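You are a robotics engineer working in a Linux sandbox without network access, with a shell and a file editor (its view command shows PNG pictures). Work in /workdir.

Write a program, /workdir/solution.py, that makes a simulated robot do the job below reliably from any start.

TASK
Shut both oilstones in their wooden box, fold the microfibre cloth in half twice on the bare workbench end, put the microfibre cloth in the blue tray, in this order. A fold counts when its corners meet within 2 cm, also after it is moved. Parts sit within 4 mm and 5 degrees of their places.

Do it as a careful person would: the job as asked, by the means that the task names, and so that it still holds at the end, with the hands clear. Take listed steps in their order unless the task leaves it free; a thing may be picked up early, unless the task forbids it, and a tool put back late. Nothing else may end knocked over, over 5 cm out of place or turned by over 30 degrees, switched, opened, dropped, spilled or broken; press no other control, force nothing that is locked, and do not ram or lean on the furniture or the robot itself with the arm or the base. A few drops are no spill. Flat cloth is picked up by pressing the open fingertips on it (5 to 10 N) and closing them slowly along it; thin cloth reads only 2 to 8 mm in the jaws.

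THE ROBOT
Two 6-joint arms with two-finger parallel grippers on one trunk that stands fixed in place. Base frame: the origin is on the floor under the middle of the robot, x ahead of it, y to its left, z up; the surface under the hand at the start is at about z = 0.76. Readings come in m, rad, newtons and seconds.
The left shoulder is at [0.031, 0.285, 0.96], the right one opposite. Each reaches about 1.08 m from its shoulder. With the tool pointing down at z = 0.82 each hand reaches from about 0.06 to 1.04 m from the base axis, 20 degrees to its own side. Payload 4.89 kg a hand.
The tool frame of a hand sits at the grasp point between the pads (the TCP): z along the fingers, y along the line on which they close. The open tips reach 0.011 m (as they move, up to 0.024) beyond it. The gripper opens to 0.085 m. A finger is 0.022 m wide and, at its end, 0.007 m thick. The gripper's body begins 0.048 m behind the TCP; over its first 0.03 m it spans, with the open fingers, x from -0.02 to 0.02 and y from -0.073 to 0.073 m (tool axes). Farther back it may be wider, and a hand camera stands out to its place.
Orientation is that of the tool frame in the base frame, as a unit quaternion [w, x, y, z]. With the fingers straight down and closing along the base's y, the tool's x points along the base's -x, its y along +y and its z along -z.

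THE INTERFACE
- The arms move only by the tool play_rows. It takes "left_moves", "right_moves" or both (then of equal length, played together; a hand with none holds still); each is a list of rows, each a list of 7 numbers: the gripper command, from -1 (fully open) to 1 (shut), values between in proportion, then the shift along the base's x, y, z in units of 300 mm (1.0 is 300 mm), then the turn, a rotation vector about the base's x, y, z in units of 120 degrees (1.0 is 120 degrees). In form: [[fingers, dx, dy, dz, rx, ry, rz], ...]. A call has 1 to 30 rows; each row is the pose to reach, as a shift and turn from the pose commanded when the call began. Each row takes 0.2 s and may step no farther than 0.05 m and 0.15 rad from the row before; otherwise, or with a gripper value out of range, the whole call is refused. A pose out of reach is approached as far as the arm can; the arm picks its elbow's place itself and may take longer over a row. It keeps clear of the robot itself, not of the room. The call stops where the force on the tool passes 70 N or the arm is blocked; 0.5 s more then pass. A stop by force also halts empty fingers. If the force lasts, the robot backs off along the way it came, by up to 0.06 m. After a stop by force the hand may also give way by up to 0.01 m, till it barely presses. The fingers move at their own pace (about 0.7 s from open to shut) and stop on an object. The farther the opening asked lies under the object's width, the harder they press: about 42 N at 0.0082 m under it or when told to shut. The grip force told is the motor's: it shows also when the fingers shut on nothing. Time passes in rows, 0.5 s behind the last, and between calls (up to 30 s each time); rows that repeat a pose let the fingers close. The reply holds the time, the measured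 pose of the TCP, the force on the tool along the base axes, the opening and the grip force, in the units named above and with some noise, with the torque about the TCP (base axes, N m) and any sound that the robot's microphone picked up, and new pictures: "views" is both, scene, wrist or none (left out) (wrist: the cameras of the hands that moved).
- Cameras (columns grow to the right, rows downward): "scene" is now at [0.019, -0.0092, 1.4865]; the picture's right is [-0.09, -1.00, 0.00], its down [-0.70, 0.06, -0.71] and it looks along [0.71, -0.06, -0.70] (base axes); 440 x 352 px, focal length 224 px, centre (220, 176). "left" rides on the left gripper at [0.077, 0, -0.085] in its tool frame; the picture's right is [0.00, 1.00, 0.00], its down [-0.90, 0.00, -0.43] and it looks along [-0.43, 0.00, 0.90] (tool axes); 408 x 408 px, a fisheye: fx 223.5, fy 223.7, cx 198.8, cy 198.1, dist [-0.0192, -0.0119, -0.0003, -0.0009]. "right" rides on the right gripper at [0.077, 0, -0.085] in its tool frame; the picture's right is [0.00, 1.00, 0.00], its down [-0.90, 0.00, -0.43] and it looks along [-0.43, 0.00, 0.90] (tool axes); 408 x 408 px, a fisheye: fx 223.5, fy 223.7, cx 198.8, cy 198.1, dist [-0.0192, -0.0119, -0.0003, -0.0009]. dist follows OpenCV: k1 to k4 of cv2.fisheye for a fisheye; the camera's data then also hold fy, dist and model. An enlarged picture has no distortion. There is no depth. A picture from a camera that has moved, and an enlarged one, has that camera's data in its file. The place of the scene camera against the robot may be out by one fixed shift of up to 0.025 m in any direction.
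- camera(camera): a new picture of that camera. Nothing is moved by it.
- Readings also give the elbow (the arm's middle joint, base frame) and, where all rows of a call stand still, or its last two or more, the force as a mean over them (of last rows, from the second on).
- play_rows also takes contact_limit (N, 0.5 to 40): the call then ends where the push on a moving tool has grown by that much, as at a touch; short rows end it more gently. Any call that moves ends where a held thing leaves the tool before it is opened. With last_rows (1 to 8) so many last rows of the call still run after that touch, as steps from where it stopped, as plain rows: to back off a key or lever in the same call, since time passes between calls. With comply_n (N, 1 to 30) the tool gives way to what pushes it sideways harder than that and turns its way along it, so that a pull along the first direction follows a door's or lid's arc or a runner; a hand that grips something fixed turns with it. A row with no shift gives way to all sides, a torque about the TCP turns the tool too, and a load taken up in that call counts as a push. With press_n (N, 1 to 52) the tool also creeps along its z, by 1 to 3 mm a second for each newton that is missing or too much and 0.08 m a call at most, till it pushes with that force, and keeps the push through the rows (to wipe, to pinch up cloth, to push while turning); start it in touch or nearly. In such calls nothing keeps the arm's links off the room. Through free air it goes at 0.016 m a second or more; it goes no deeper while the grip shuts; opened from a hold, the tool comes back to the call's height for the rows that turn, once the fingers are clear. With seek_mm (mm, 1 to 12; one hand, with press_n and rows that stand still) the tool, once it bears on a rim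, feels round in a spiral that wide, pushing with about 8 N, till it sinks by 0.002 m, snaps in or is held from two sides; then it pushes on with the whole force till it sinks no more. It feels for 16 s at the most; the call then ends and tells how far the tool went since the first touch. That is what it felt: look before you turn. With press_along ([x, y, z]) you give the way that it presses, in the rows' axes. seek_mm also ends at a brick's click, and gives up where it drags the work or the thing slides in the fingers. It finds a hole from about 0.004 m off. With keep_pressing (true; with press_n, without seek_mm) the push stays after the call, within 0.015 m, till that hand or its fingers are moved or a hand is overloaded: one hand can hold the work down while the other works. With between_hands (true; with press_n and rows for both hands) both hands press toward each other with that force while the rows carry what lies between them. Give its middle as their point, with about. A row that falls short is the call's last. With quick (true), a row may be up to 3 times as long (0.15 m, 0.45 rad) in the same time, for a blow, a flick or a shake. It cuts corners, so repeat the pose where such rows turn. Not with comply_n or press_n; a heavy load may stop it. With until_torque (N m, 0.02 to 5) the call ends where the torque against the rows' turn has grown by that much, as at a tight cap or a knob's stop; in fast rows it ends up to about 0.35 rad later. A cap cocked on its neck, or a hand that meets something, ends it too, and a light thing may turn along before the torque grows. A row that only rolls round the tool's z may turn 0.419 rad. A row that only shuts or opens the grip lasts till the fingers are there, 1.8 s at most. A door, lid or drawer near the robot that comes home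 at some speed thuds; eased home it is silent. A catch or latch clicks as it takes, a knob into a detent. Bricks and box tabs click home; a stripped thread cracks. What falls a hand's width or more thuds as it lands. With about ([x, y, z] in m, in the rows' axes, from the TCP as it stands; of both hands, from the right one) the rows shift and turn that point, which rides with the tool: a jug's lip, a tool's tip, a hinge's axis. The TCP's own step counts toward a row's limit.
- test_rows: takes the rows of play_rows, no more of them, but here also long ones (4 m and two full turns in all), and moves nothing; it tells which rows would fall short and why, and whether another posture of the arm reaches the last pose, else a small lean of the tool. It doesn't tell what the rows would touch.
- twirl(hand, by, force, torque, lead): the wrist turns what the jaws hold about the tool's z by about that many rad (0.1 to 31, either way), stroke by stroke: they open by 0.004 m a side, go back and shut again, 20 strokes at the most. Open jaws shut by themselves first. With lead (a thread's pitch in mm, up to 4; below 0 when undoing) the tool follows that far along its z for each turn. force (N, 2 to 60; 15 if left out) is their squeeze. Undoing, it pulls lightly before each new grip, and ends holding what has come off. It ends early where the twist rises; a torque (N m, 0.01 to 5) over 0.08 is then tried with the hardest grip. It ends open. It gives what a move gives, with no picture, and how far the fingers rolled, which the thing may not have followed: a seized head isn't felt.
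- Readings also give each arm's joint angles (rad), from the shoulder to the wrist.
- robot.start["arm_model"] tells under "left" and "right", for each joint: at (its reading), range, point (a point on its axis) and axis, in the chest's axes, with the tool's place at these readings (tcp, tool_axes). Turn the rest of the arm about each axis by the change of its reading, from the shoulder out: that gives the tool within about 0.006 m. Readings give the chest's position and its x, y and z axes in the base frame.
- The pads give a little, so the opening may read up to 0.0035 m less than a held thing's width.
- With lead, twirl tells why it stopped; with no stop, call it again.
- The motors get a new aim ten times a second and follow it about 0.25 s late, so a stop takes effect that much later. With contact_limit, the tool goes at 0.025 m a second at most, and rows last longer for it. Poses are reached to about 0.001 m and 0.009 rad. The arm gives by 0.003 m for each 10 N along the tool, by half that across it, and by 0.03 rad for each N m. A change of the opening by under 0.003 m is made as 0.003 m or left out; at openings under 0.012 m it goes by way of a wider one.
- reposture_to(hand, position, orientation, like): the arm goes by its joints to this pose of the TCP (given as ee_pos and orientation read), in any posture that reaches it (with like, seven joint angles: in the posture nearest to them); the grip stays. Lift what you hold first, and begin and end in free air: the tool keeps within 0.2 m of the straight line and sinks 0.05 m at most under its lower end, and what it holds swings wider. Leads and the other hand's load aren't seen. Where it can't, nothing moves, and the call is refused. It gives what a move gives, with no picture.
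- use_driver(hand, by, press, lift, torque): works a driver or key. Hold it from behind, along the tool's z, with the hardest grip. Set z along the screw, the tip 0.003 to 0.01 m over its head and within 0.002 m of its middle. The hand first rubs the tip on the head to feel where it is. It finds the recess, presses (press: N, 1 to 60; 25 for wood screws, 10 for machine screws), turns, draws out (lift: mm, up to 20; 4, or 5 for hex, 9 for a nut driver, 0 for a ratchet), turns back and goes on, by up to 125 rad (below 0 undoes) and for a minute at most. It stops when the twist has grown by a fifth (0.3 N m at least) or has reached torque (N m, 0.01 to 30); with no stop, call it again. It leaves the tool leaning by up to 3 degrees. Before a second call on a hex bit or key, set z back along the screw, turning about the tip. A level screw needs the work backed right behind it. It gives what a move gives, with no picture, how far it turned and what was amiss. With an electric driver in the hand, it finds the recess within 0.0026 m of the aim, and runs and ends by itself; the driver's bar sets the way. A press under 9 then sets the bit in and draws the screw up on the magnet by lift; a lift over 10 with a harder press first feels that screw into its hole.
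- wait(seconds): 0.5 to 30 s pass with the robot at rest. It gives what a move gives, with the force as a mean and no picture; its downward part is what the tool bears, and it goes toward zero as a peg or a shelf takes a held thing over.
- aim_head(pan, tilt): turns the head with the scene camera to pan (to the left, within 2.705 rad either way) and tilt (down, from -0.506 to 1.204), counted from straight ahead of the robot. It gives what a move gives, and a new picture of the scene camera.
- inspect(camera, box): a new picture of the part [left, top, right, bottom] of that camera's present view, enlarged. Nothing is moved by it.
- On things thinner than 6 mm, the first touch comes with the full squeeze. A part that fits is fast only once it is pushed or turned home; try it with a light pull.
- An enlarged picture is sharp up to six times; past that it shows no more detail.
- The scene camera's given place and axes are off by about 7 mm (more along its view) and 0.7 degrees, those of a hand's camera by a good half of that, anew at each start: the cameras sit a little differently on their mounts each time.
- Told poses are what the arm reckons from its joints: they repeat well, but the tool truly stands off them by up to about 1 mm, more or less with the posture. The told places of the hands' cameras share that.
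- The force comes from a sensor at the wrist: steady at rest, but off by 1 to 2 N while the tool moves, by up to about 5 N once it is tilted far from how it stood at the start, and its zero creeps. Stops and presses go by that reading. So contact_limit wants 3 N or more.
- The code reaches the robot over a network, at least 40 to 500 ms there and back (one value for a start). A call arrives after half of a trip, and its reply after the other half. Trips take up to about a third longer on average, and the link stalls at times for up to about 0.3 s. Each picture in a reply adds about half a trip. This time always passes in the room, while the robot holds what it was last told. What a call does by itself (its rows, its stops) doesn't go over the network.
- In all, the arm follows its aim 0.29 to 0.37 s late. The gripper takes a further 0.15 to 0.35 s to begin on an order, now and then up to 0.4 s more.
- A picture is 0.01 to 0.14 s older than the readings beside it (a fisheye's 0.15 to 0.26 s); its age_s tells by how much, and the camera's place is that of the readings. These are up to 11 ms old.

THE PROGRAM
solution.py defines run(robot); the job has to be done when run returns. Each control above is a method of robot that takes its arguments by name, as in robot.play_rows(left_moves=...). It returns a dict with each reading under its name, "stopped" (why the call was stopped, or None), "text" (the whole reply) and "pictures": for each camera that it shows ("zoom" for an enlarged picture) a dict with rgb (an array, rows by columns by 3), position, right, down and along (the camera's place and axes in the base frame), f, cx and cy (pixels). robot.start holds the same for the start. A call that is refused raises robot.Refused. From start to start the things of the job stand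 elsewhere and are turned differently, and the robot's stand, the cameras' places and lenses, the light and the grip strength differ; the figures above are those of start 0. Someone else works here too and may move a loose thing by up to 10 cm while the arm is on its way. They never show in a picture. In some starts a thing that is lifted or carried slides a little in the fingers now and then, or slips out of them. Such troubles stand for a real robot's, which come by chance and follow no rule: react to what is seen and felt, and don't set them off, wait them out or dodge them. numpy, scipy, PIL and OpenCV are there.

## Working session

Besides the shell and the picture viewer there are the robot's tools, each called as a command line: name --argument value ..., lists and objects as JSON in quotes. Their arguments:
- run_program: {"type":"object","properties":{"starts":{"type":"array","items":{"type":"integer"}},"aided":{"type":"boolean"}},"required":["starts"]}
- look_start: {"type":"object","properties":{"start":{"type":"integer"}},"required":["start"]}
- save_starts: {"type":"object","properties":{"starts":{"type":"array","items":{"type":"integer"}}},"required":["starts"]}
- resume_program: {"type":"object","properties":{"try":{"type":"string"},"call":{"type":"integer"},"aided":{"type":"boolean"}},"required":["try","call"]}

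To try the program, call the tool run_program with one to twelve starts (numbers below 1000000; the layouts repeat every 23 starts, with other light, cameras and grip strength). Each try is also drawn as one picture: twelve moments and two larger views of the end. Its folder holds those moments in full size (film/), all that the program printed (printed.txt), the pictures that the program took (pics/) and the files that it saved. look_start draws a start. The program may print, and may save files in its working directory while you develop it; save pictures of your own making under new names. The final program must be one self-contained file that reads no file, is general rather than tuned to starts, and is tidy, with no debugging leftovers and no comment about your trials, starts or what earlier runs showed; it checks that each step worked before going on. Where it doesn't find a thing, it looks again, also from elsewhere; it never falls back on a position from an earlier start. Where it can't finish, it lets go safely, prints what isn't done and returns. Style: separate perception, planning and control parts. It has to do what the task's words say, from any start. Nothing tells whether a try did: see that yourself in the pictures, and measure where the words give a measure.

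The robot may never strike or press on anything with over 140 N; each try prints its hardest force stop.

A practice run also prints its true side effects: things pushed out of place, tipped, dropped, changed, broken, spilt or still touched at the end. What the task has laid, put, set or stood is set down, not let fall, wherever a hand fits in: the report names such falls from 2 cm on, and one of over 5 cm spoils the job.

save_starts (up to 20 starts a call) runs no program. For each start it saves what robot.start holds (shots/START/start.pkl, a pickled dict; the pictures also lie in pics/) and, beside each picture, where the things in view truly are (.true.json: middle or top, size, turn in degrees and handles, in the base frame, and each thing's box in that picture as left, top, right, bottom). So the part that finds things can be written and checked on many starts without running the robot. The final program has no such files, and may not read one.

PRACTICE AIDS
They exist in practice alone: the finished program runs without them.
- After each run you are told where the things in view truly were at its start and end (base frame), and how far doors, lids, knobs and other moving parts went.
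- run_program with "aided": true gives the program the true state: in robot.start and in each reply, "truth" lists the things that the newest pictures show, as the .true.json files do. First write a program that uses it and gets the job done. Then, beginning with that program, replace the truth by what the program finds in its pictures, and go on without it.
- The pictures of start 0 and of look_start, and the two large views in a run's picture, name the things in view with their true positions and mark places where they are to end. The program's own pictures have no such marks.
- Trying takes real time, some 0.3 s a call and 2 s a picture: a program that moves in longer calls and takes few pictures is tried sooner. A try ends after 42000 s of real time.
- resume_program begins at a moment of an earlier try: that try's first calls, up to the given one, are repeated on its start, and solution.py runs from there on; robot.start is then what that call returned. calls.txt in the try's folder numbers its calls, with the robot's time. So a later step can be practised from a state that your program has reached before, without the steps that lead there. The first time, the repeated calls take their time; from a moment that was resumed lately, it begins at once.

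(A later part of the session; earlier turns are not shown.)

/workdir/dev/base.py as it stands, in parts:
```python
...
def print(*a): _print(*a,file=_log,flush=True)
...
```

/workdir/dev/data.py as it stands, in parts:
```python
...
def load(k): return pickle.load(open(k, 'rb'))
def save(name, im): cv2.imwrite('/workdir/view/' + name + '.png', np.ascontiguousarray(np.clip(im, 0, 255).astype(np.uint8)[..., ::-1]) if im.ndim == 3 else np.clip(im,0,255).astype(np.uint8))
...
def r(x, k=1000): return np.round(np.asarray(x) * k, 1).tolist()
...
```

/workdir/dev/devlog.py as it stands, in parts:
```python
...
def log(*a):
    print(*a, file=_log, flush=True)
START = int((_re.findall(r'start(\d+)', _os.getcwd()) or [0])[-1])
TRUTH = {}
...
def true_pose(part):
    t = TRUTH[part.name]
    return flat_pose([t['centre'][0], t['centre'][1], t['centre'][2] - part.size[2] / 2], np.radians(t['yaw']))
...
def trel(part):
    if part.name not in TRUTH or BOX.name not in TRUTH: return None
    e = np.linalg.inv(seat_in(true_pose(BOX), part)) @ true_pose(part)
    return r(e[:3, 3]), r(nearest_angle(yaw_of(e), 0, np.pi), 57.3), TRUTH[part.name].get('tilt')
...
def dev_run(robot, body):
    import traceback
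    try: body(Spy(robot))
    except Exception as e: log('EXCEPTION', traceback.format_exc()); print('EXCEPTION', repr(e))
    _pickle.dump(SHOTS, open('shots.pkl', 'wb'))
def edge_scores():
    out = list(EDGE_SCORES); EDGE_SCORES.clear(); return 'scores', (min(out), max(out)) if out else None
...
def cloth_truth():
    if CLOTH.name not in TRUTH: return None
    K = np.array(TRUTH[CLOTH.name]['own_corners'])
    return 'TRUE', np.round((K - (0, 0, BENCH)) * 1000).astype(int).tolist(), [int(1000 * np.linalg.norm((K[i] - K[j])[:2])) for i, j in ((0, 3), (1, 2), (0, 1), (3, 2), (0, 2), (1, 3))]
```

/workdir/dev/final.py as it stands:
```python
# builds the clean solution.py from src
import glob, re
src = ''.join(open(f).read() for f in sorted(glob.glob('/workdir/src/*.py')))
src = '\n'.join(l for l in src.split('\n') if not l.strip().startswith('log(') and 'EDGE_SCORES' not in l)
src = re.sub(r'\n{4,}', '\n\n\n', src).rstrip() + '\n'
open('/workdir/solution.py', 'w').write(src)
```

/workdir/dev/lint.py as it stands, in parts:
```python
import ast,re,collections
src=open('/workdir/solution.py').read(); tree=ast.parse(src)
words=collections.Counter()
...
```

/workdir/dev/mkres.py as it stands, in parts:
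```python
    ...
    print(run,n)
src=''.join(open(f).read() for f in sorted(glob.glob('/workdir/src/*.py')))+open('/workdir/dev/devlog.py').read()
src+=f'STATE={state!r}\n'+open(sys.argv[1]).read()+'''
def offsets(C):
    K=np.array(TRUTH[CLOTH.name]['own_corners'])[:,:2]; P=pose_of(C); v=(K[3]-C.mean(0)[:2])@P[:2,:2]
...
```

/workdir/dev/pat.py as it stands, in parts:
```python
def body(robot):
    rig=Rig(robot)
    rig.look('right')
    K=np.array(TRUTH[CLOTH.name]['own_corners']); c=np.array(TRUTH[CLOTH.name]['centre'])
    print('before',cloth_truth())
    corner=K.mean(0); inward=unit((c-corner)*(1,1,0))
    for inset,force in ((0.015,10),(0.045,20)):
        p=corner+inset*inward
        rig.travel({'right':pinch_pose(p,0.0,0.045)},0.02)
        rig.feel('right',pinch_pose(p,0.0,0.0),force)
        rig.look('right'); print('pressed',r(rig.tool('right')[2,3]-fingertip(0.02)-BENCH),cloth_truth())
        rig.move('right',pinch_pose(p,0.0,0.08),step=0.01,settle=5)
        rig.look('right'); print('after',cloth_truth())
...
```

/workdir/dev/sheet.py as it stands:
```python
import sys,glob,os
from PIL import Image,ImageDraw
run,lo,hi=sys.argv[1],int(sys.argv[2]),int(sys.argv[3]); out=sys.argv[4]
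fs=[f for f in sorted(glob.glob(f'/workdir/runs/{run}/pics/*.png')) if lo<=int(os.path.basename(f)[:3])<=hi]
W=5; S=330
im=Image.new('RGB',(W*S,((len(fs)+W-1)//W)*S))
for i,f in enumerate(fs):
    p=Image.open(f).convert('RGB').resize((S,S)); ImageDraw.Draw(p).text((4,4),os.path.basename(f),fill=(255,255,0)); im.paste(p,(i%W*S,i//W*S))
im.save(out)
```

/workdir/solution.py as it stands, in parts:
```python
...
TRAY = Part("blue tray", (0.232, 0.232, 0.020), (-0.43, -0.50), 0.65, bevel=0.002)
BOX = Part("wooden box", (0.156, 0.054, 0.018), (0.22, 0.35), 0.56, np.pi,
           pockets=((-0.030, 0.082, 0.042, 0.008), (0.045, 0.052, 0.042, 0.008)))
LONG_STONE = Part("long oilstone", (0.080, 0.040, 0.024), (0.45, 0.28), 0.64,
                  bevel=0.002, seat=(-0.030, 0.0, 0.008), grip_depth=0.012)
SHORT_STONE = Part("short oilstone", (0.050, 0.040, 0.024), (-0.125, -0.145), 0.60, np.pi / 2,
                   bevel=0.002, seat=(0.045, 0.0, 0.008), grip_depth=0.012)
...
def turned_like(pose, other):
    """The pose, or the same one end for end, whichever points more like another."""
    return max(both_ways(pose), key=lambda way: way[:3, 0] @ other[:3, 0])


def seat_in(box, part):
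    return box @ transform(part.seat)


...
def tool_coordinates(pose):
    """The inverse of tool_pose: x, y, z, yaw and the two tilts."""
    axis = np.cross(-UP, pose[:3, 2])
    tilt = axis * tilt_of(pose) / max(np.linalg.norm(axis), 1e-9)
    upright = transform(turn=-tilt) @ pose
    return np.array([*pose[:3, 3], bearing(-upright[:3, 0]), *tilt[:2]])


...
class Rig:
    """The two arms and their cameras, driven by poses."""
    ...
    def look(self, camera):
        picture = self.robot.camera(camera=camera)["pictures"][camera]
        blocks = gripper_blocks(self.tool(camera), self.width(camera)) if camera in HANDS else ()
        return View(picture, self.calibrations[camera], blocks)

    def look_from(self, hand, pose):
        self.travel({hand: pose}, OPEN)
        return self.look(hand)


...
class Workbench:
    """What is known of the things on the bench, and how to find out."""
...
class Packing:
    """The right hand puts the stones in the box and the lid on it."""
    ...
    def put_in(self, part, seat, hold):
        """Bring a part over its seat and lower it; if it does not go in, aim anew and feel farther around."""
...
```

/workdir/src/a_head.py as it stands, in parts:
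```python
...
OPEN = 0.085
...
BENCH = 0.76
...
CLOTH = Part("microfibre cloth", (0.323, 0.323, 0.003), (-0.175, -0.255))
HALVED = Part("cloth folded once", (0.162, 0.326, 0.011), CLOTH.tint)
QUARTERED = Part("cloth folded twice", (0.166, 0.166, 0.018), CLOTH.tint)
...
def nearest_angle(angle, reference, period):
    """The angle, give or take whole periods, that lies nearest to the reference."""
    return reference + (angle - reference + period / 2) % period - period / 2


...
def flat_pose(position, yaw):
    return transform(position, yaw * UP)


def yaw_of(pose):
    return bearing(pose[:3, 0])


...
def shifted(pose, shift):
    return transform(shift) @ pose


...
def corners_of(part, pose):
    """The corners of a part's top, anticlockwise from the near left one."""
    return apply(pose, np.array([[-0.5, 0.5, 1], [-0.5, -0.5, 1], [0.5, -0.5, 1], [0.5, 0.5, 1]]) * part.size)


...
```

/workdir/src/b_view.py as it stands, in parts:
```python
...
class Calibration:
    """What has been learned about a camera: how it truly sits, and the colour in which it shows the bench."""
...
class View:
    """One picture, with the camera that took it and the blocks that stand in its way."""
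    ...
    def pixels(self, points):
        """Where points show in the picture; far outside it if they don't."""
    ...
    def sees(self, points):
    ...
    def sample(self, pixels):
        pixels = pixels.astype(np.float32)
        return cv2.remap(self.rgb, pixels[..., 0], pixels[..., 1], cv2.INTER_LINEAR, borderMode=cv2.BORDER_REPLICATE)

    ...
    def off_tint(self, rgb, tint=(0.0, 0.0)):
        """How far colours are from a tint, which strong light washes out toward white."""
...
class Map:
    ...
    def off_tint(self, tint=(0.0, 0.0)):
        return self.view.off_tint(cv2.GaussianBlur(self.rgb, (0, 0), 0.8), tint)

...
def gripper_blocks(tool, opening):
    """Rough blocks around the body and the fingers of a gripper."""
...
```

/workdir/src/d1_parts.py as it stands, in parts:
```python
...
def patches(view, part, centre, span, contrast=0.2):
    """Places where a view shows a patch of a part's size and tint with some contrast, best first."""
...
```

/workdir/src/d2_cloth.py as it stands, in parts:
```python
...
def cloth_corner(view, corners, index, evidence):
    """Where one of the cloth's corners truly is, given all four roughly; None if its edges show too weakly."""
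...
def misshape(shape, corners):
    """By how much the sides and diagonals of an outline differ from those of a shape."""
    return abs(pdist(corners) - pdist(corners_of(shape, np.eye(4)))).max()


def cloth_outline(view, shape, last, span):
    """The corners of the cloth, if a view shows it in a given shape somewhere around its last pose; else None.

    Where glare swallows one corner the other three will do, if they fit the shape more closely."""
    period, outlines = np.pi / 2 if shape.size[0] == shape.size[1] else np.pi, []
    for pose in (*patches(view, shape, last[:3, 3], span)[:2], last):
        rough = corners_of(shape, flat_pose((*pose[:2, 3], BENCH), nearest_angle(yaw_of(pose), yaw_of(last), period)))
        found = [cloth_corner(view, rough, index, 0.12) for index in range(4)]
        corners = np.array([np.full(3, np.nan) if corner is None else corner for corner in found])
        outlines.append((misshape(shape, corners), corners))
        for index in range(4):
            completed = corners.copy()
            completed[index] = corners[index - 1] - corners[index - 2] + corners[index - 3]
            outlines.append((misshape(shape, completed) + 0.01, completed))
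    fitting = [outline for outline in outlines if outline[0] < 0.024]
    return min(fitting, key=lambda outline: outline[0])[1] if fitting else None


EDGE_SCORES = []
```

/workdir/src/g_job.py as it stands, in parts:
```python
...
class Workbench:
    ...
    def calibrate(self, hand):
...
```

```bash
cd /workdir/dev && cat cases.py; cat > unaided.py <<'EOF'
from cases import *
import json,os
from PIL import Image
def pic(run,name):
    p=json.load(open(f'/workdir/runs/{run}/pics/{name}.json')); p['rgb']=np.array(Image.open(f'/workdir/runs/{run}/pics/{name}.png').convert('RGB'))
    for k in ('position','right','down','along'): p[k]=np.array(p[k])
    return p
def tool_of(p):
    cam=np.eye(4); cam[:3]=np.transpose([p[k] for k in ('right','down','along','position')])
    m=np.eye(4); m[:3]=np.transpose([(0,1,0),(-0.9027,0,-0.4302),(-0.4302,0,0.9027),(0.077,0,-0.085)])
    return cam@np.linalg.inv(m)
def names(run,cam): return [os.path.basename(f)[:-4] for f in sorted(glob.glob(f'/workdir/runs/{run}/pics/*_{cam}.png'))]
def view(run,name,cal=None):
    p=pic(run,name); return View(p,cal or Calibration(),gripper_blocks(tool_of(p),OPEN))
def cal(run,cam): return calibrate([view(run,n) for n in names(run,cam)[1:5]])
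EOF
cat > t_f1.py <<'EOF'
from unaided import *
run='038_start4613'; c=cal(run,'left'); print(c)
v=view(run,'135_left',c)
last=flat_pose((0.665,0.19,BENCH),0.16)
im=cv2.resize(v.picture['rgb'],None,fx=3,fy=3,interpolation=cv2.INTER_CUBIC)
for dx in (0,0.01,-0.01):
  for sh,col in ((HALVED,(255,0,0)),(QUARTERED,(0,255,0))):
    EDGE_SCORES.clear()
    C=cloth_outline(v,sh,shifted(last,(dx,0,0)),.54); print(sh.name,None if C is None else (r(C[:,:2]),r(misshape(sh,C))),[ (r(p[:2,3]),r(yaw_of(p),57.3)) for p in patches(v,sh,last[:3,3],.54)[:2]])
    if C is not None: cv2.polylines(im,[((v.pixels(C)+.5)*3).astype(np.int32)],True,col,1)
Image.fromarray(im[:800,200:1100]).save('/workdir/view/out.png')
EOF
python t_f1.py
```

```text
from data import *
M = pickle.load(open('/workdir/dev/mounts.pkl','rb'))
def cases():
    for k in RUNS:
        for d in load(k):
            if d['cam']=='right':
                yield k[14:-9]+' '+d['tag'], View(d['picture'], M[k,'right'], gripper_blocks(d['tool'], d['width'])), d['truth'], d['tool']
    for k in sorted(glob.glob('/workdir/runs/0[1-9][0-9]_*/shots.pkl')):
        for d in load(k):
            if d['cam']=='right' and d['mount'].any(): yield k[14:-10]+' '+str(d['n']), View(d['picture'], Calibration(d['mount'], d['wood']), d['blocks']), d['truth'], d['tool']
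def draw(v, items, k=2):
    im = cv2.resize(v.rgb, None, fx=k, fy=k, interpolation=cv2.INTER_CUBIC).clip(0,255).astype(np.uint8).copy()
    for part, pose, ld, col in items:
        if pose is None: continue
        for s,p,dr,o in shown_edges(v,part,pose,ld):
            for u in v.pixels(apply(pose,p)): cv2.circle(im, tuple(np.round((u+.5)*k-.5).astype(int).tolist()), 1, col, -1)
    return im
Calibration(mount=array([ 0.00362069,  0.00041761, -0.00448536, -0.00341179, -0.00266636,
       -0.00327505]), wood=array([4.923311 , 4.8241487, 4.685886 ], dtype=float32))
cloth folded once ([[718.1, 294.1], [407.3, 231.4], [447.8, 69.2], [758.6, 131.9]], 12.3) [([577.2, 183.2], 100.0), ([665.0, 129.2], 10.0)]
cloth folded twice ([[558.2, 267.2], [584.6, 105.0], [754.9, 133.6], [716.4, 291.7]], 6.7) [([650.9, 196.7], 10.0), ([422.7, 148.2], 0.0)]
cloth folded once None [([577.2, 183.2], 100.0), ([665.0, 129.2], 10.0)]
cloth folded twice ([[558.1, 266.6], [584.4, 105.1], [754.5, 133.7], [716.1, 291.7]], 6.4) [([650.9, 196.7], 10.0), ([422.7, 148.2], 0.0)]
cloth folded once ([[717.7, 293.5], [408.0, 230.0], [448.2, 68.7], [757.9, 132.2]], 13.1) [([577.2, 183.2], 100.0), ([665.0, 129.2], 10.0)]
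cloth folded twice ([[557.3, 267.3], [584.6, 105.7], [754.3, 133.1], [716.4, 292.6]], 6.1) [([650.9, 196.7], 10.0), ([422.7, 148.2], 0.0)]
```

View /workdir/view/out.png

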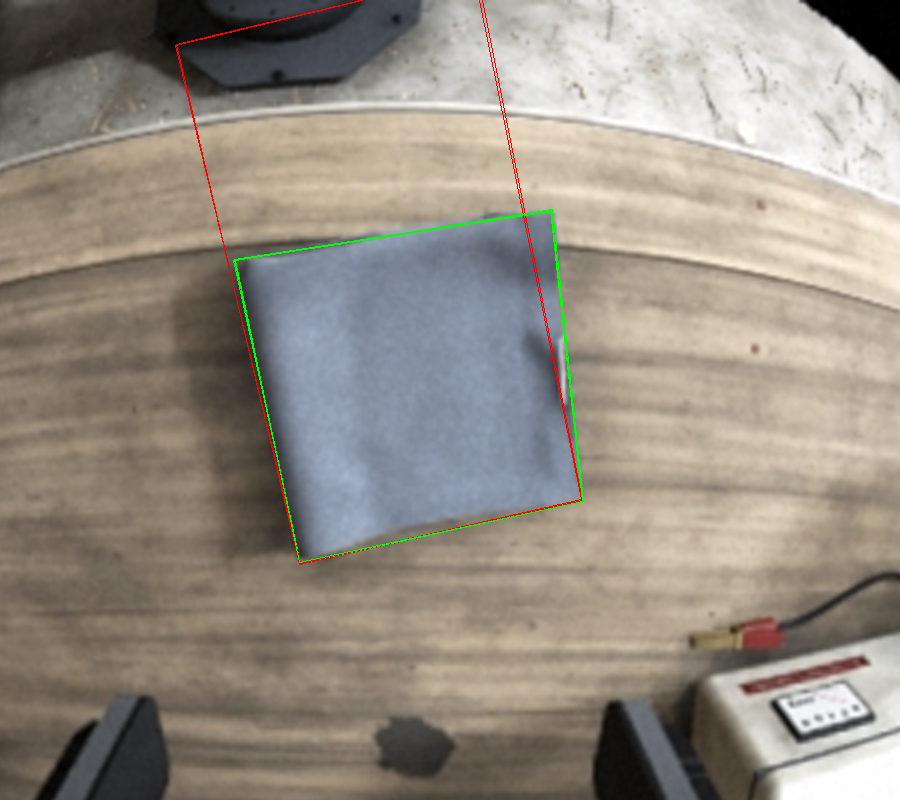

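```bash
cd /workdir && python - <<'EOF'
f='src/d2_cloth.py'; t=open(f).read()
i=t.index('def cloth_outline('); j=t.index('EDGE_SCORES = []')
t=t[:i]+'''def bare_share(view, corners):
    """The share of the area within an outline that looks more like the bench than like the cloth."""
    a, b = np.meshgrid(*[np.linspace(0.06, 0.94, 60)] * 2)
    points = np.stack([(1 - a) * (1 - b), a * (1 - b), a * b, (1 - a) * b], -1) @ corners
    rgb = cv2.GaussianBlur(view.sample(view.pixels(points)), (0, 0), 1.0)
    return np.mean(view.sees(points) & (view.off_tint(rgb, CLOTH.tint) > view.off_tint(rgb) + 0.04))


def outlines(view, shape, last, span):
    """Outlines that may be the cloth's in a given shape, somewhere around its last pose: (misfit, corners).

    Where glare swallows one corner the other three will do, if they fit the shape more closely."""
    period = np.pi / 2 if shape.size[0] == shape.size[1] else np.pi
    for pose in (*patches(view, shape, last[:3, 3], span)[:2], last):
        rough = corners_of(shape, flat_pose((*pose[:2, 3], BENCH), nearest_angle(yaw_of(pose), yaw_of(last), period)))
        found = [cloth_corner(view, rough, index, 0.12) for index in range(4)]
        corners = np.array([np.full(3, np.nan) if corner is None else corner for corner in found])
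        yield misshape(shape, corners), corners
        for index in range(4):
            completed = corners.copy()
            completed[index] = corners[index - 1] - corners[index - 2] + corners[index - 3]
            yield misshape(shape, completed) + 0.01, completed


def find_cloth(view, shapes, last, span):
    """The one of some shapes that best fits the cloth in a view, and its corners; None if none fits."""
    fits = [(misfit, shape, corners) for shape in shapes for misfit, corners in outlines(view, shape, last, span)
            if misfit < 0.024 and bare_share(view, corners) < 0.08]
    return min(fits, key=lambda fit: fit[0])[1:] if fits else None


'''+t[j:]
open(f,'w').write(t)
EOF
sed -n '/def search_cloth/,/^class Packing/p' src/g_job.py; cat dev/data.py | head -20
cat > dev/t_f2.py <<'EOF'
from unaided import *
from multiprocessing import Pool
def one(k):
    rows=[]
    for d in load(k):
        if d['cam']=='scene' or not d['mount'].any() or CLOTH.name not in d['truth'] or d['tool'][2,3]<.93: continue
        t=d['truth'][CLOTH.name]; K=np.array(t['own_corners']); c=np.array(t['centre'])
        if np.linalg.norm((d['tool'][:3,3]-c)[:2])>.17: continue
        shape=CLOTH if np.linalg.norm(K[0]-K[3])>.3 else HALVED if np.linalg.norm(K[0]-K[1])>.3 else QUARTERED
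        if shape is CLOTH and d['cam']!='left': continue
        v=View(d['picture'],Calibration(d['mount'],d['wood']),d['blocks'])
        tag=shape.name+(' tray' if c[1]<-.2 else '')
        for sh in (CLOTH,HALVED,QUARTERED):
            if sh is not shape and c[1]<-.2: continue
            O=sorted([o for o in outlines(v,sh,flat_pose(c+(.006,.008,0),.05),.5) if o[0]<(.024 if sh is shape else .04)],key=lambda o:o[0])
            if sh is not shape:
                for m,C in O[:1]: print('FALSE',k[14:-10],d['n'],tag,'as',sh.name,r(m),round(bare_share(v,C),2))
                continue
            if not O: print('NONE',k[14:-10],d['n'],tag); continue
            m,C=O[0]; b=bare_share(v,C); rows.append((tag,m,b))
            if b>.02 or m>.016: print(k[14:-10],d['n'],tag,r(m),round(b,3))
    return rows
rows=sum(Pool(4).map(one,sorted(glob.glob('/workdir/runs/0[123][0-9]_*/shots.pkl'))),[])
for tag in sorted({x[0] for x in rows}):
    R=[x for x in rows if x[0]==tag]
    print(tag,len(R),'misfit',r(np.percentile([x[1] for x in R],[50,90,100])),'bare',np.percentile([x[2] for x in R],[50,90,100]).round(3))
run='038_start4613'
for n,cam,last,shapes in (('135_left','left',(0.665,0.19),(HALVED,QUARTERED)),('173_right','right',(.55,.19),(HALVED,QUARTERED)),('186_right','right',(.55,.19),(QUARTERED,))):
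    v=view(run,n,cal(run,cam))
    for sh in shapes: print(n,sh.name,[(r(m),round(bare_share(v,C),2)) for m,C in outlines(v,sh,flat_pose((*last,BENCH),.16),.6) if m<.03])
EOF
cd dev && time python t_f2.py
```

```text
    def search_cloth(self, hand, shapes):
        last, height = self.poses[CLOTH], 0.20 + max(shapes[0].size) / 2
        for pose, span in search_views(self.rig.arms[hand], last[:3, 3], 0.0, height):
            view = self.rig.look_from(hand, pose)
            for shape in shapes:
                corners = cloth_outline(view, shape, last, span)
                if corners is not None:
                    log('outline', shape.name, (r(corners[:, :2]), 'sides', r(np.linalg.norm(corners - np.roll(corners, -1, 0), axis=1))), edge_scores(), cloth_truth())
                    return shape, corners
                log('  no', shape.name, edge_scores())
            log('outline None', cloth_truth())
        return None


class Packing:
import pickle, glob, sys, numpy as np, cv2
sys.path.insert(0, '/workdir/dev')
def build():
    src = ''.join(open(f).read() for f in sorted(glob.glob('/workdir/src/*.py')))
    open('/workdir/dev/lib.py', 'w').write(src)
build()
import lib
lib.log = lambda *a: None
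lib.r = lambda *a: 0
from lib import *
RUNS = sorted(glob.glob('/workdir/runs/01[23]_*/data.pkl'))
def load(k): return pickle.load(open(k, 'rb'))
def save(name, im): cv2.imwrite('/workdir/view/' + name + '.png', np.ascontiguousarray(np.clip(im, 0, 255).astype(np.uint8)[..., ::-1]) if im.ndim == 3 else np.clip(im,0,255).astype(np.uint8))
def grid(ims, cols):
    ims = [np.dstack([i] * 3) if i.ndim == 2 else i for i in ims]
    h = max(i.shape[0] for i in ims); w = max(i.shape[1] for i in ims)
    out = np.zeros((h * -(-len(ims) // cols), w * cols, 3), np.float32)
    for k, i in enumerate(ims): out[k // cols * h:k // cols * h + i.shape[0], k % cols * w:k % cols * w + i.shape[1]] = i
    return out
def r(x, k=1000): return np.round(np.asarray(x) * k, 1).tolist()
019_start0 138 cloth folded twice tray 17.1 0.0
019_start0 140 cloth folded twice tray 17.1 0.0
024_start29 153 cloth folded twice tray 20.3 0.0
NONE 024_start29 155 cloth folded twice tray
024_start29 157 cloth folded twice tray 20.3 0.0
024_start67 81 microfibre cloth 19.6 0.0
FALSE 024_start67 81 microfibre cloth as cloth folded once 39.3 0.0
NONE 024_start67 83 microfibre cloth
NONE 024_start67 85 microfibre cloth
NONE 024_start67 87 microfibre cloth
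024_start67 89 microfibre cloth 21.4 0.0
cloth folded once 42 misfit [6.0, 8.7, 11.4] bare [0. 0. 0.]
cloth folded twice 92 misfit [8.2, 10.9, 21.4] bare [0.    0.    0.006]
cloth folded twice tray 96 misfit [10.6, 16.6, 23.5] bare [0.    0.    0.002]
microfibre cloth 72 misfit [9.3, 11.5, 21.4] bare [0. 0. 0.]
135_left cloth folded once [(23.6, np.float64(0.25))]
135_left cloth folded twice [(6.6, np.float64(0.0)), (22.2, np.float64(0.0)), (25.1, np.float64(0.0)), (16.1, np.float64(0.0)), (16.6, np.float64(0.0)), (6.7, np.float64(0.0)), (20.9, np.float64(0.0)), (26.3, np.float64(0.0)), (16.1, np.float64(0.0)), (16.7, np.float64(0.0))]
173_right cloth folded once []
173_right cloth folded twice [(21.4, np.float64(0.08)), (23.1, np.float64(0.21))]
186_right cloth folded twice [(26.0, np.float64(0.07))]
real	2m29.662s
user	4m36.076s
sys	0m1.737s
```

```bash
cd /workdir && python - <<'EOF'
f='src/d2_cloth.py'; t=open(f).read(); t=t.replace("bare_share(view, corners) < 0.08","bare_share(view, corners) < 0.04"); open(f,'w').write(t)
f='src/g_job.py'; t=open(f).read()
i=t.index("            view = self.rig.look_from(hand, pose)\n            for shape in shapes:"); j=t.index("            log('outline None'")
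t=t[:i]+'''            found = find_cloth(self.rig.look_from(hand, pose), shapes, last, span)
            if found:
                log('outline', found[0].name, (r(found[1][:, :2]), 'sides', r(np.linalg.norm(found[1] - np.roll(found[1], -1, 0), axis=1))), edge_scores(), cloth_truth())
                return found
'''+t[j:]
open(f,'w').write(t)
EOF
python dev/final.py && python -c "import solution" && python dev/lint.py; sed -n '/def search_cloth/,/^class Packing/p' solution.py
for s in 4616 4617 4621 4622; do echo $s $(ls runs/038_start$s/pics | grep png | sed 's/.png//; s/_right/r/; s/_left/l/' | tr '\n' ' '); done
```

```text
unused ['_', '__init__', 'run']
[]
    def search_cloth(self, hand, shapes):
        last, height = self.poses[CLOTH], 0.20 + max(shapes[0].size) / 2
        for pose, span in search_views(self.rig.arms[hand], last[:3, 3], 0.0, height):
            found = find_cloth(self.rig.look_from(hand, pose), shapes, last, span)
            if found:
                return found
        return None


class Packing:
4616 000l 000r 000_scene 001_scene 005r 007r 010r 012r 015r 017r 020r 023r 031r 038r 040r 043r 051r 060r 063r 065r 073r 089r 105r 125r 127r 134r 145r 147r 149r 156r 164r 168l 170l 172l 174l 177l 179l 180r 184l 185r 190l 191r 198l 200l 203l 207l 213l 217r 219r 221r 226r 234r 236r
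4617 000l 000r 000_scene 001_scene 005r 007r 010r 012r 015r 018r 021r 023r 032r 044r 047r 049r 060r 063r 071r 080r 082r 085r 087r 090r 092r 094r 102r 110r 114l 116l 119l 121l 123l 126l 127r 132l 133r 138l 139r 146l 148l 152l 155l 162l 166r 168r 170r 175r 183r 185r
4621 000l 000r 000_scene 001_scene 004r 007r 009r 012r 015r 017r 020r 022r 025r 027r 035r 037r 045r 054r 057r 059r 067r 083r 099r 107r 110r 112r 119r 128r 131l 134l 136l 138l 141l 143l 144r 148l 149r 154l 155r 162l 164l 168l 171l 178l 182r 184r 186r 191r 199r 201r
4622 000l 000r 000_scene 001_scene 005r 007r 010r 013r 016r 018r 021r 024r 035r 037r 045r 057r 060r 062r 070r 080r 082r 085r 087r 090r 097r 106r 110l 112l 114l 117l 119l 122l 123r 127l 128r 133l 134r 142l 144l 147l 151l 158l 161r 164r 166r 170r 179r 181r
```

```bash
cd /workdir && python dev/sheet.py 038_start4616 20 164 view/s4616.png;  python dev/sheet.py 038_start4621 20 128 view/s4621.png; python dev/sheet.py 038_start4617 44 110 view/s4617.png; python dev/sheet.py 038_start4622 21 106 view/s4622.png
```

```text
(no output)
```

View /workdir/view/s4616.png

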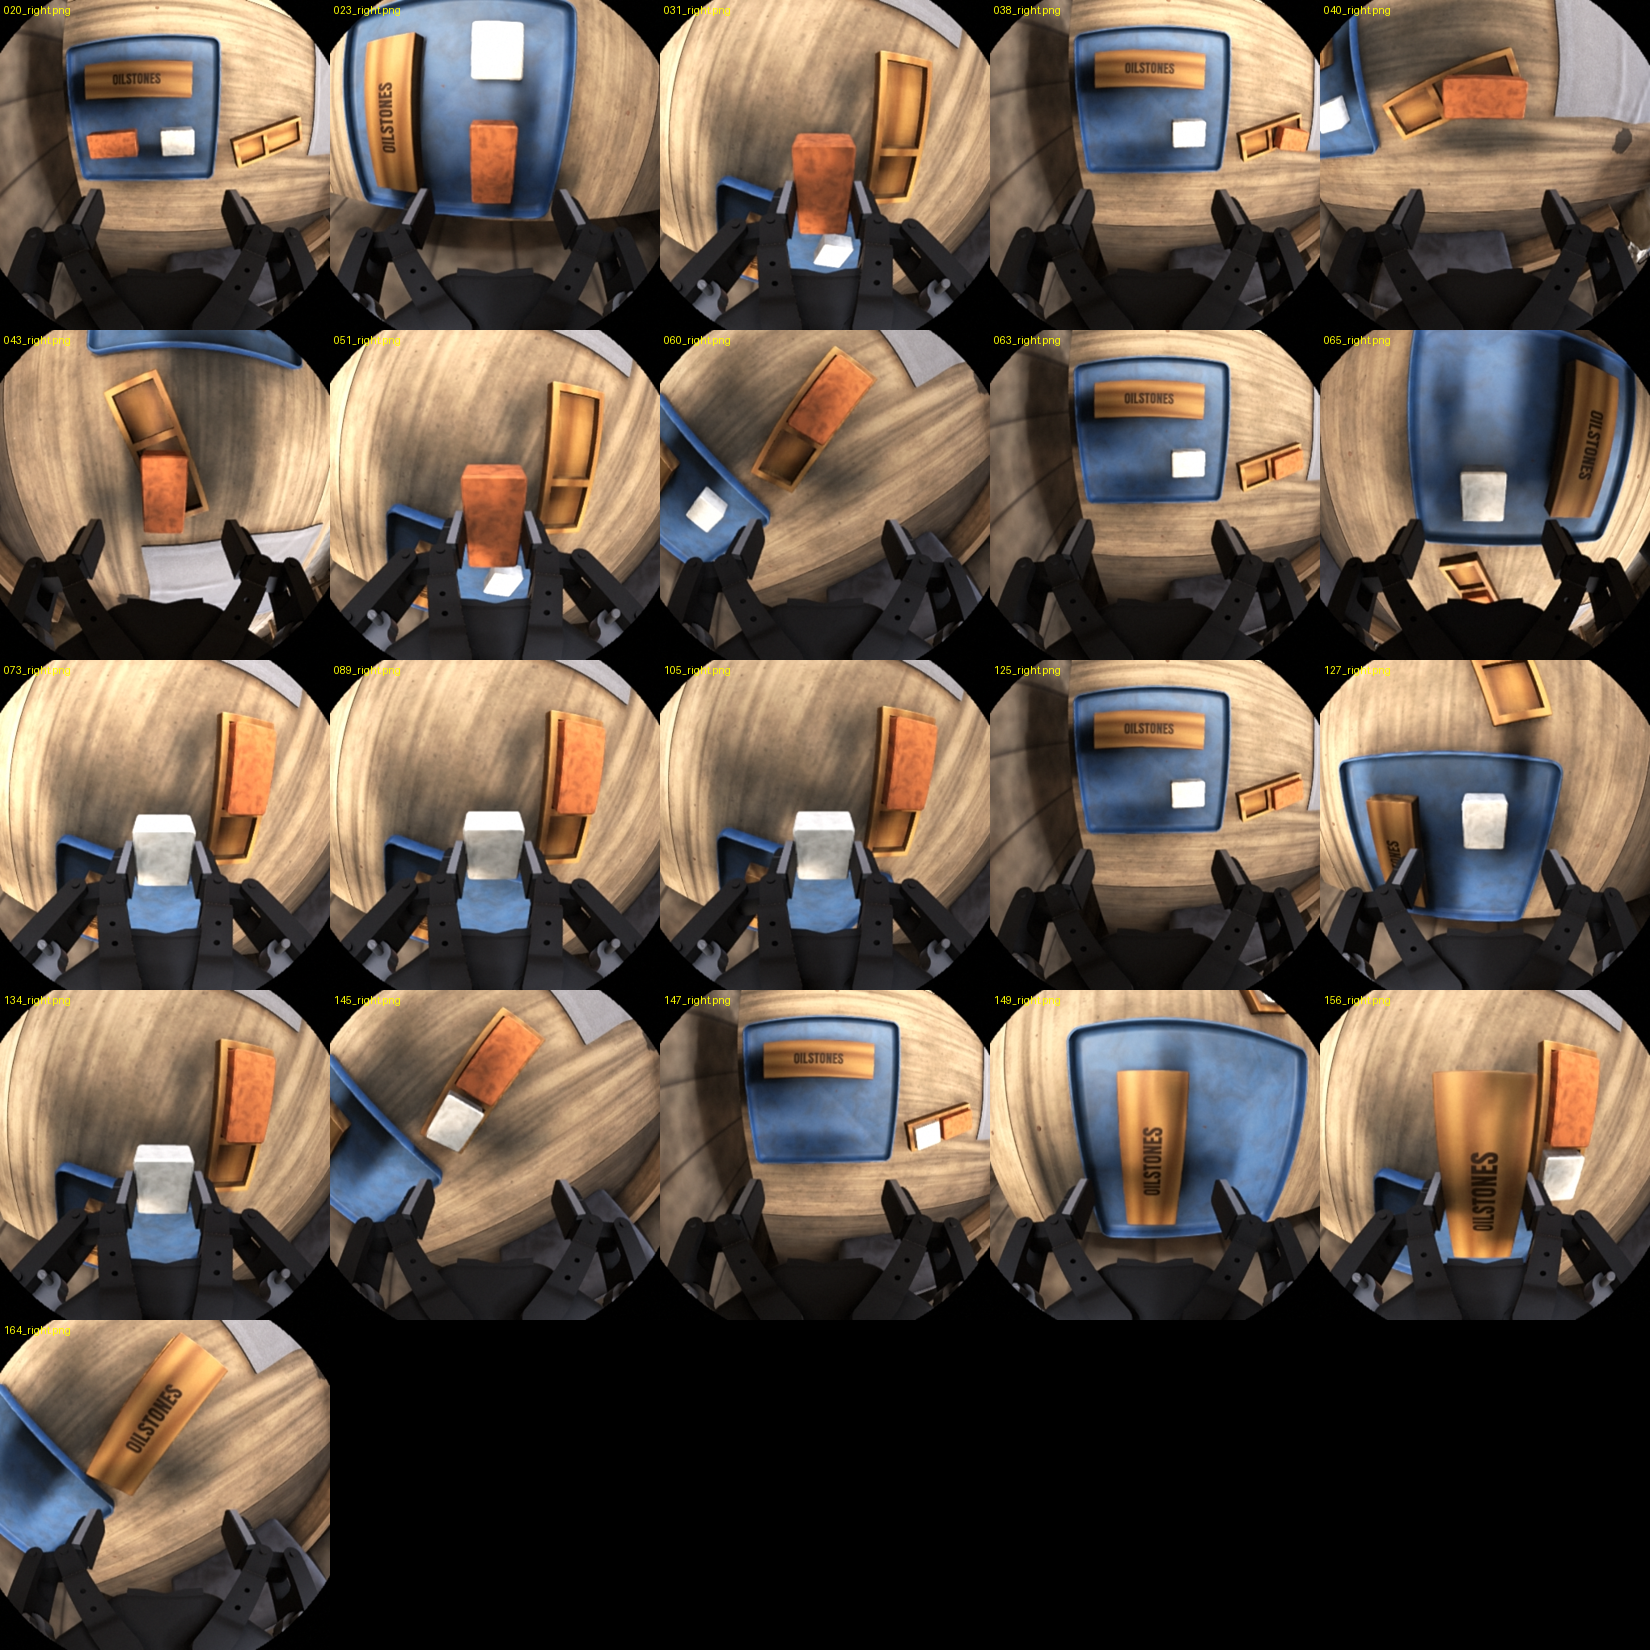

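```bash
cd /workdir && cat > dev/mkres2.py <<'EOF'
# resume harness: short stone in hand at its first aiming picture. mkres2.py override run:pic ...
import sys; sys.path.insert(0,'/workdir/dev')
from unaided import *
state={}
for a in sys.argv[2:]:
    run,p=a.split(':'); c=cal(run,'right')
    pics=[f for f in sorted(os.listdir(f'/workdir/runs/{run}/pics')) if f.endswith('png') and not f.startswith('000')]
    cams=[int(l.split()[0]) for l in open(f'/workdir/runs/{run}/calls.txt') if 'camera' in l]
    print(run,'call',cams[pics.index(f'{p}_right.png')],r(c.mount))
    state[int(run.split('start')[1])]=(c.mount.tolist(),np.array(c.wood).tolist())
src=''.join(open(f).read() for f in sorted(glob.glob('/workdir/src/*.py')))+open('/workdir/dev/devlog.py').read()
src+=f'STATE={state!r}\n'+open(sys.argv[1]).read()+'''
def body(robot):
    rig=Rig(robot); rig.calibrations['right']=Calibration(*map(np.array,STATE[START])); rig.jaws['right']=0.0
    bench=Workbench(rig); bench.load=(LONG_STONE,); p=Packing(rig,bench); rig.look('right')
    bench.poses[BOX]=true_pose(BOX); bench.poses[TRAY]=flat_pose((0.6,-0.6,BENCH),0)
    tool=rig.tool('right'); like=flat_pose((0,0,0),tool_coordinates(tool)[3])
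    held=turned_like(true_pose(SHORT_STONE),like); seat=turned_like(seat_in(bench.poses[BOX],SHORT_STONE),like)
    log('truth',TRUTH[BOX.name],TRUTH[SHORT_STONE.name],'long',trel(LONG_STONE),'tool',r(tool_coordinates(tool)))
    p.put_in(SHORT_STONE,seat,np.linalg.inv(held)@tool); rig.look('right'); log('end',trel(SHORT_STONE))
def run(robot): dev_run(robot, body)
'''
open('/workdir/solution.py','w').write(src)
EOF
echo > dev/none.py; python dev/mkres2.py dev/none.py 038_start4616:073 038_start4621:067 035_start1021:075 035_start1013:051; python -c "import solution"; rm -f log.txt
```

```text
038_start4616 call 56 [-1.5, 0.6, -3.0, 3.9, -1.8, -5.6]
038_start4621 call 53 [-1.1, 3.9, -6.3, 7.5, 2.6, 1.9]
035_start1021 call 59 [-4.5, -2.7, -1.8, 8.4, 0.2, -2.8]
035_start1013 call 41 [1.4, -1.8, 6.7, -10.8, 1.8, -4.8]
```

resume_program --try "038_start4616" --call 56 --aided true

```text
start 4616: the program ran to its end; ended at 192 s after 40 calls; force stops 0; side effects: hone short is still touched; picture: runs/039_start4616/film.png
truly, at the start (base frame, m): wooden box middle [0.935, -0.193, 0.769], turned -68.0 degrees; long oilstone middle [0.944, -0.47, 0.776], turned 93.0 degrees; short oilstone middle [0.94, -0.368, 0.776], turned 93.0 degrees; wooden lid middle [0.843, -0.428, 0.775], turned 89.0 degrees; microfibre cloth middle [0.796, 0.084, 0.763], its own corners [[0.617, 0.239, 0.763], [0.642, -0.084, 0.764], [0.965, -0.064, 0.763], [0.939, 0.257, 0.765]], 100% lying open; bare workbench end top [0.81, -0.14, 0.76], turned -90.0 degrees; hone tray top [0.893, -0.422, 0.764], turned 91.0 degrees
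truly, at the end (base frame, m): wooden box middle [0.936, -0.196, 0.769], turned -69.0 degrees; long oilstone middle [0.926, -0.169, 0.78], turned -69.0 degrees; short oilstone middle [0.957, -0.237, 0.79], turned -68.0 degrees; wooden lid middle [0.843, -0.428, 0.775], turned 89.0 degrees; microfibre cloth middle [0.796, 0.084, 0.763], its own corners [[0.617, 0.239, 0.763], [0.642, -0.084, 0.764], [0.965, -0.064, 0.763], [0.939, 0.257, 0.765]], 100% lying open; bare workbench end top [0.81, -0.14, 0.76], turned -90.0 degrees; hone tray top [0.893, -0.422, 0.764], turned 91.0 degrees; blue tray middle [0.893, -0.422, 0.77], turned 91.0 degrees; timber offcut middle [1.287, 0.053, 0.795], turned -60.0 degrees; grey plastic tote middle [1.4, -0.23, 0.86], turned -86.0 degrees
EXCEPTION Trouble('the short oilstone does not go home')
```

resume_program --try "038_start4621" --call 53 --aided true

```text
start 4621: the program ran to its end; ended at 103 s after 8 calls; force stops 0; side effects: hone short is still touched; picture: runs/040_start4621/film.png
truly, at the start (base frame, m): wooden box middle [0.884, -0.08, 0.769], turned -21.0 degrees; long oilstone middle [0.69, -0.259, 0.776], turned -83.0 degrees; short oilstone middle [0.701, -0.361, 0.776], turned -83.0 degrees; wooden lid middle [0.794, -0.295, 0.775], turned -87.0 degrees; microfibre cloth middle [0.755, 0.179, 0.763], its own corners [[0.591, 0.35, 0.763], [0.586, 0.026, 0.764], [0.909, 0.015, 0.763], [0.914, 0.338, 0.765]], 100% lying open; bare workbench end top [0.76, -0.04, 0.76], turned -90.0 degrees; hone tray top [0.745, -0.304, 0.764], turned -85.0 degrees; blue tray middle [0.745, -0.304, 0.77], turned -85.0 degrees
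truly, at the end (base frame, m): wooden box middle [0.884, -0.08, 0.769], turned -22.0 degrees; long oilstone middle [0.857, -0.069, 0.78], turned -22.0 degrees; short oilstone middle [0.925, -0.097, 0.78], turned -22.0 degrees; wooden lid middle [0.79, -0.296, 0.775], turned -86.0 degrees; microfibre cloth middle [0.755, 0.179, 0.763], its own corners [[0.591, 0.35, 0.763], [0.586, 0.026, 0.764], [0.909, 0.015, 0.763], [0.914, 0.338, 0.765]], 100% lying open; bare workbench end top [0.76, -0.04, 0.76], turned -90.0 degrees; hone tray top [0.745, -0.304, 0.764], turned -85.0 degrees; blue tray middle [0.745, -0.304, 0.77], turned -85.0 degrees; timber offcut middle [1.237, 0.153, 0.795], turned -60.0 degrees; grey plastic tote middle [1.35, -0.13, 0.86], turned -86.0 degrees
```

resume_program --try "035_start1021" --call 59 --aided true

```text
start 1021: the program ran to its end; ended at 134 s after 16 calls; force stops 0; side effects: hone short is still touched; picture: runs/041_start1021/film.png
truly, at the start (base frame, m): wooden box middle [0.888, -0.106, 0.769], turned 10.0 degrees; long oilstone middle [0.651, -0.276, 0.776], turned -88.0 degrees; short oilstone middle [0.654, -0.379, 0.776], turned -88.0 degrees; wooden lid middle [0.751, -0.32, 0.775], turned -92.0 degrees; microfibre cloth middle [0.825, 0.169, 0.763], its own corners [[0.667, 0.345, 0.763], [0.651, 0.022, 0.764], [0.974, 0.0, 0.763], [0.989, 0.323, 0.765]], 100% lying open; bare workbench end top [0.76, -0.04, 0.76], turned -90.0 degrees; hone tray top [0.701, -0.326, 0.764], turned -90.0 degrees; blue tray middle [0.701, -0.326, 0.77], turned -90.0 degrees; charger clip jaw middle [0.86, 0.419, 0.772], turned to -0.0 degrees (shut 0.0, open 22.0); charger clip middle [0.861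, 0.417, 0.766], turned -80.0 degrees; charger lead middle [0.832, 0.533, 0.786]
truly, at the end (base frame, m): wooden box middle [0.892, -0.106, 0.769], turned 10.0 degrees; long oilstone middle [0.862, -0.111, 0.78], turned -170.0 degrees; short oilstone middle [0.935, -0.098, 0.781], turned 11.0 degrees; wooden lid middle [0.751, -0.32, 0.775], turned -92.0 degrees; microfibre cloth middle [0.825, 0.169, 0.763], its own corners [[0.667, 0.345, 0.763], [0.651, 0.022, 0.764], [0.974, 0.0, 0.763], [0.989, 0.323, 0.765]], 100% lying open; bare workbench end top [0.76, -0.04, 0.76], turned -90.0 degrees; hone tray top [0.701, -0.326, 0.764], turned -90.0 degrees; blue tray middle [0.701, -0.326, 0.77], turned -90.0 degrees; timber offcut middle [1.237, 0.153, 0.795], turned -60.0 degrees; grey plastic tote middle [1.35, -0.13, 0.86], turned -86.0 degrees
truly, parts that move: charger clip jaw turns from 0 (shut) to 22 (open) degrees: -0 at the start, -0 to -0 on the way, -0 at the end
```

```bash
cd /workdir && python dev/final.py; for d in runs/039_* runs/040_* runs/041_*; do echo == $d; grep -v "^\[" $d/log.txt | cut -c1-420; done
```

```text
== runs/039_start4616
truth {'name': 'wooden box', 'centre': [0.937, -0.194, 0.769], 'size': [0.156, 0.054, 0.018], 'yaw': -68.0, 'tilt': 0, 'foot_top_z': [0.76, 0.778]} {'name': 'short oilstone', 'centre': [0.877, -0.249, 0.819], 'size': [0.05, 0.04, 0.024], 'yaw': -69.0, 'tilt': 0, 'foot_top_z': [0.807, 0.831]} long ([0.8, -0.1, 0.0], -1.0, 0) tool [877.2, -248.6, 841.3, -1192.1, -3.3, 2.2]
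   held 0.65 [-1.0, 0.2, 1.3] [-0.0, -0.6, -0.0] ERR ([-0.7, 0.6, 0.9], 0.1, 0)
spot wooden box 0.69 0.1 [937.2, -194.1, 760.0] -68.8 0.0 moved 0.2 ERR ([0.2, -0.1, 0.0], -0.8, 0) 
  over [-0.0, -0.3, -0.4, 0.3, 3.7, -1.0] extra tilt 0.0 TRUE ([1.2, -0.3, 13.0], 0.0, 6)
  down 5 8.2 [0.0, 0.0]
  down 5 8.3 [-1.1, -0.4]
  down 5 11.7 [-0.4, 1.1]
  down 5 15.7 [0.4, -1.1]
  down 5 17.0 [1.1, 0.4]
   held 0.67 [-1.6, 0.2, -5.5] [-0.0, 5.3, 0.0] ERR ([-0.6, 1.5, 0.6], -0.9, 5)
spot wooden box 0.67 0.1 [937.3, -194.2, 760.0] -68.7 0.0 moved 0.2 ERR ([0.3, -0.2, 0.0], -0.7, 0) 
  over [-0.1, -0.3, 0.0, -0.1, 0.4, -3.0] extra tilt 0.0 TRUE ([1.2, -0.3, 19.0], 0.0, 0)
  down 5 8.3 [0.0, 0.0]
  down 5 8.0 [-1.7, 0.8]
  down 5 10.1 [-0.8, -1.7]
  down 5 9.0 [0.8, 1.7]
  down 5 10.1 [1.7, -0.8]
   held 0.67 [0.1, 0.1, 0.6] [-0.0, -0.4, 0.0] ERR ([0.5, 0.7, 0.7], -0.7, 0)
spot wooden box 0.68 0.1 [937.8, -195.0, 760.0] -68.6 0.0 moved 0.9 ERR ([0.8, -0.0, 0.0], -0.6, 0) 
  over [-0.2, -0.2, 0.3, 3.5, 2.2, -3.6] extra tilt 0.0 TRUE ([1.2, -0.3, 19.0], 0.0, 1)
  down 5 9.8 [0.0, 0.0]
  down 5 9.7 [-2.2, -0.9]
  down 5 10.6 [-0.9, 2.2]
  down 5 11.0 [0.9, -2.2]
  down 5 11.0 [2.2, 0.9]
EXCEPTION Traceback (most recent call last):
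  File "solution.py", line 1413, in dev_run
    try: body(Spy(robot))
         ~~~~^^^^^^^^^^^^
  File "solution.py", line 1436, in body
    p.put_in(SHORT_STONE,seat,np.linalg.inv(held)@tool); rig.look('right'); log('end',trel(SHORT_STONE))
    ~~~~~~~~^^^^^^^^^^^^^^^^^^^^^^^^^^^^^^^^^^^^^^^^^^^
  File "solution.py", line 1154, in put_in
    raise Trouble(f"the {part.name} does not go home")
<run_path>.Trouble: the short oilstone does not go home

== runs/040_start4621
truth {'name': 'wooden box', 'centre': [0.884, -0.08, 0.769], 'size': [0.156, 0.054, 0.018], 'yaw': -22.0, 'tilt': 0, 'foot_top_z': [0.76, 0.778]} {'name': 'short oilstone', 'centre': [0.884, -0.16, 0.819], 'size': [0.05, 0.04, 0.024], 'yaw': -21.0, 'tilt': 0, 'foot_top_z': [0.807, 0.831]} long ([0.8, 0.1, 0.0], 0.0, 0) tool [883.3, -159.9, 841.6, -378.3, -15.8, -29.6]
   held 0.65 [1.2, 1.2, -1.1] [-0.0, -2.1, -0.0] ERR ([1.6, 0.5, -1.5], 0.8, 0)
spot wooden box 0.56 0.1 [885.0, -79.3, 760.0] -21.9 0.0 moved 1.2 ERR ([1.0, 0.7, 0.0], 0.1, 0) 
  over [-0.4, -0.6, -0.1, 0.3, 0.6, -3.7] extra tilt 1.5 TRUE ([-0.2, -1.3, 20.0], 0.0, 1)
  down 5 -0.3 [0.0, 0.0]
  down 12 -0.5 [0.0, 0.0]
end ([-0.6, -0.4, 0.0], 0.0, 1)
== runs/041_start1021
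truth {'name': 'wooden box', 'centre': [0.888, -0.106, 0.769], 'size': [0.156, 0.054, 0.018], 'yaw': 10.0, 'tilt': 0, 'foot_top_z': [0.76, 0.778]} {'name': 'short oilstone', 'centre': [0.934, -0.174, 0.81], 'size': [0.05, 0.04, 0.024], 'yaw': 10.0, 'tilt': 0, 'foot_top_z': [0.798, 0.822]} long ([0.6, 0.1, 0.0], 0.0, 0) tool [929.7, -174.9, 842.0, 170.3, 13.8, -67.1]
   held 0.7 [-1.3, 0.2, 1.7] [-0.0, 0.4, 0.0] ERR ([-0.6, -0.9, 1.7], 0.0, 0)
spot wooden box 0.6 0.1 [888.8, -106.9, 760.0] 10.2 0.0 moved 1.2 ERR ([0.8, -0.9, 0.0], 0.2, 0) 
  over [-0.4, -0.1, 0.0, 6.7, -4.9, 0.5] extra tilt 0.0 TRUE ([1.7, -0.1, 17.0], 1.0, 1)
  down 5 9.8 [0.0, 0.0]
  down 5 8.2 [-1.2, -0.2]
  down 5 11.1 [0.2, -1.2]
  down 5 11.1 [-0.2, 1.2]
  down 5 2.6 [1.2, 0.2]
  down 12 2.4 [1.2, 0.2]
end ([-1.3, 0.4, 1.0], 1.0, 3)
```

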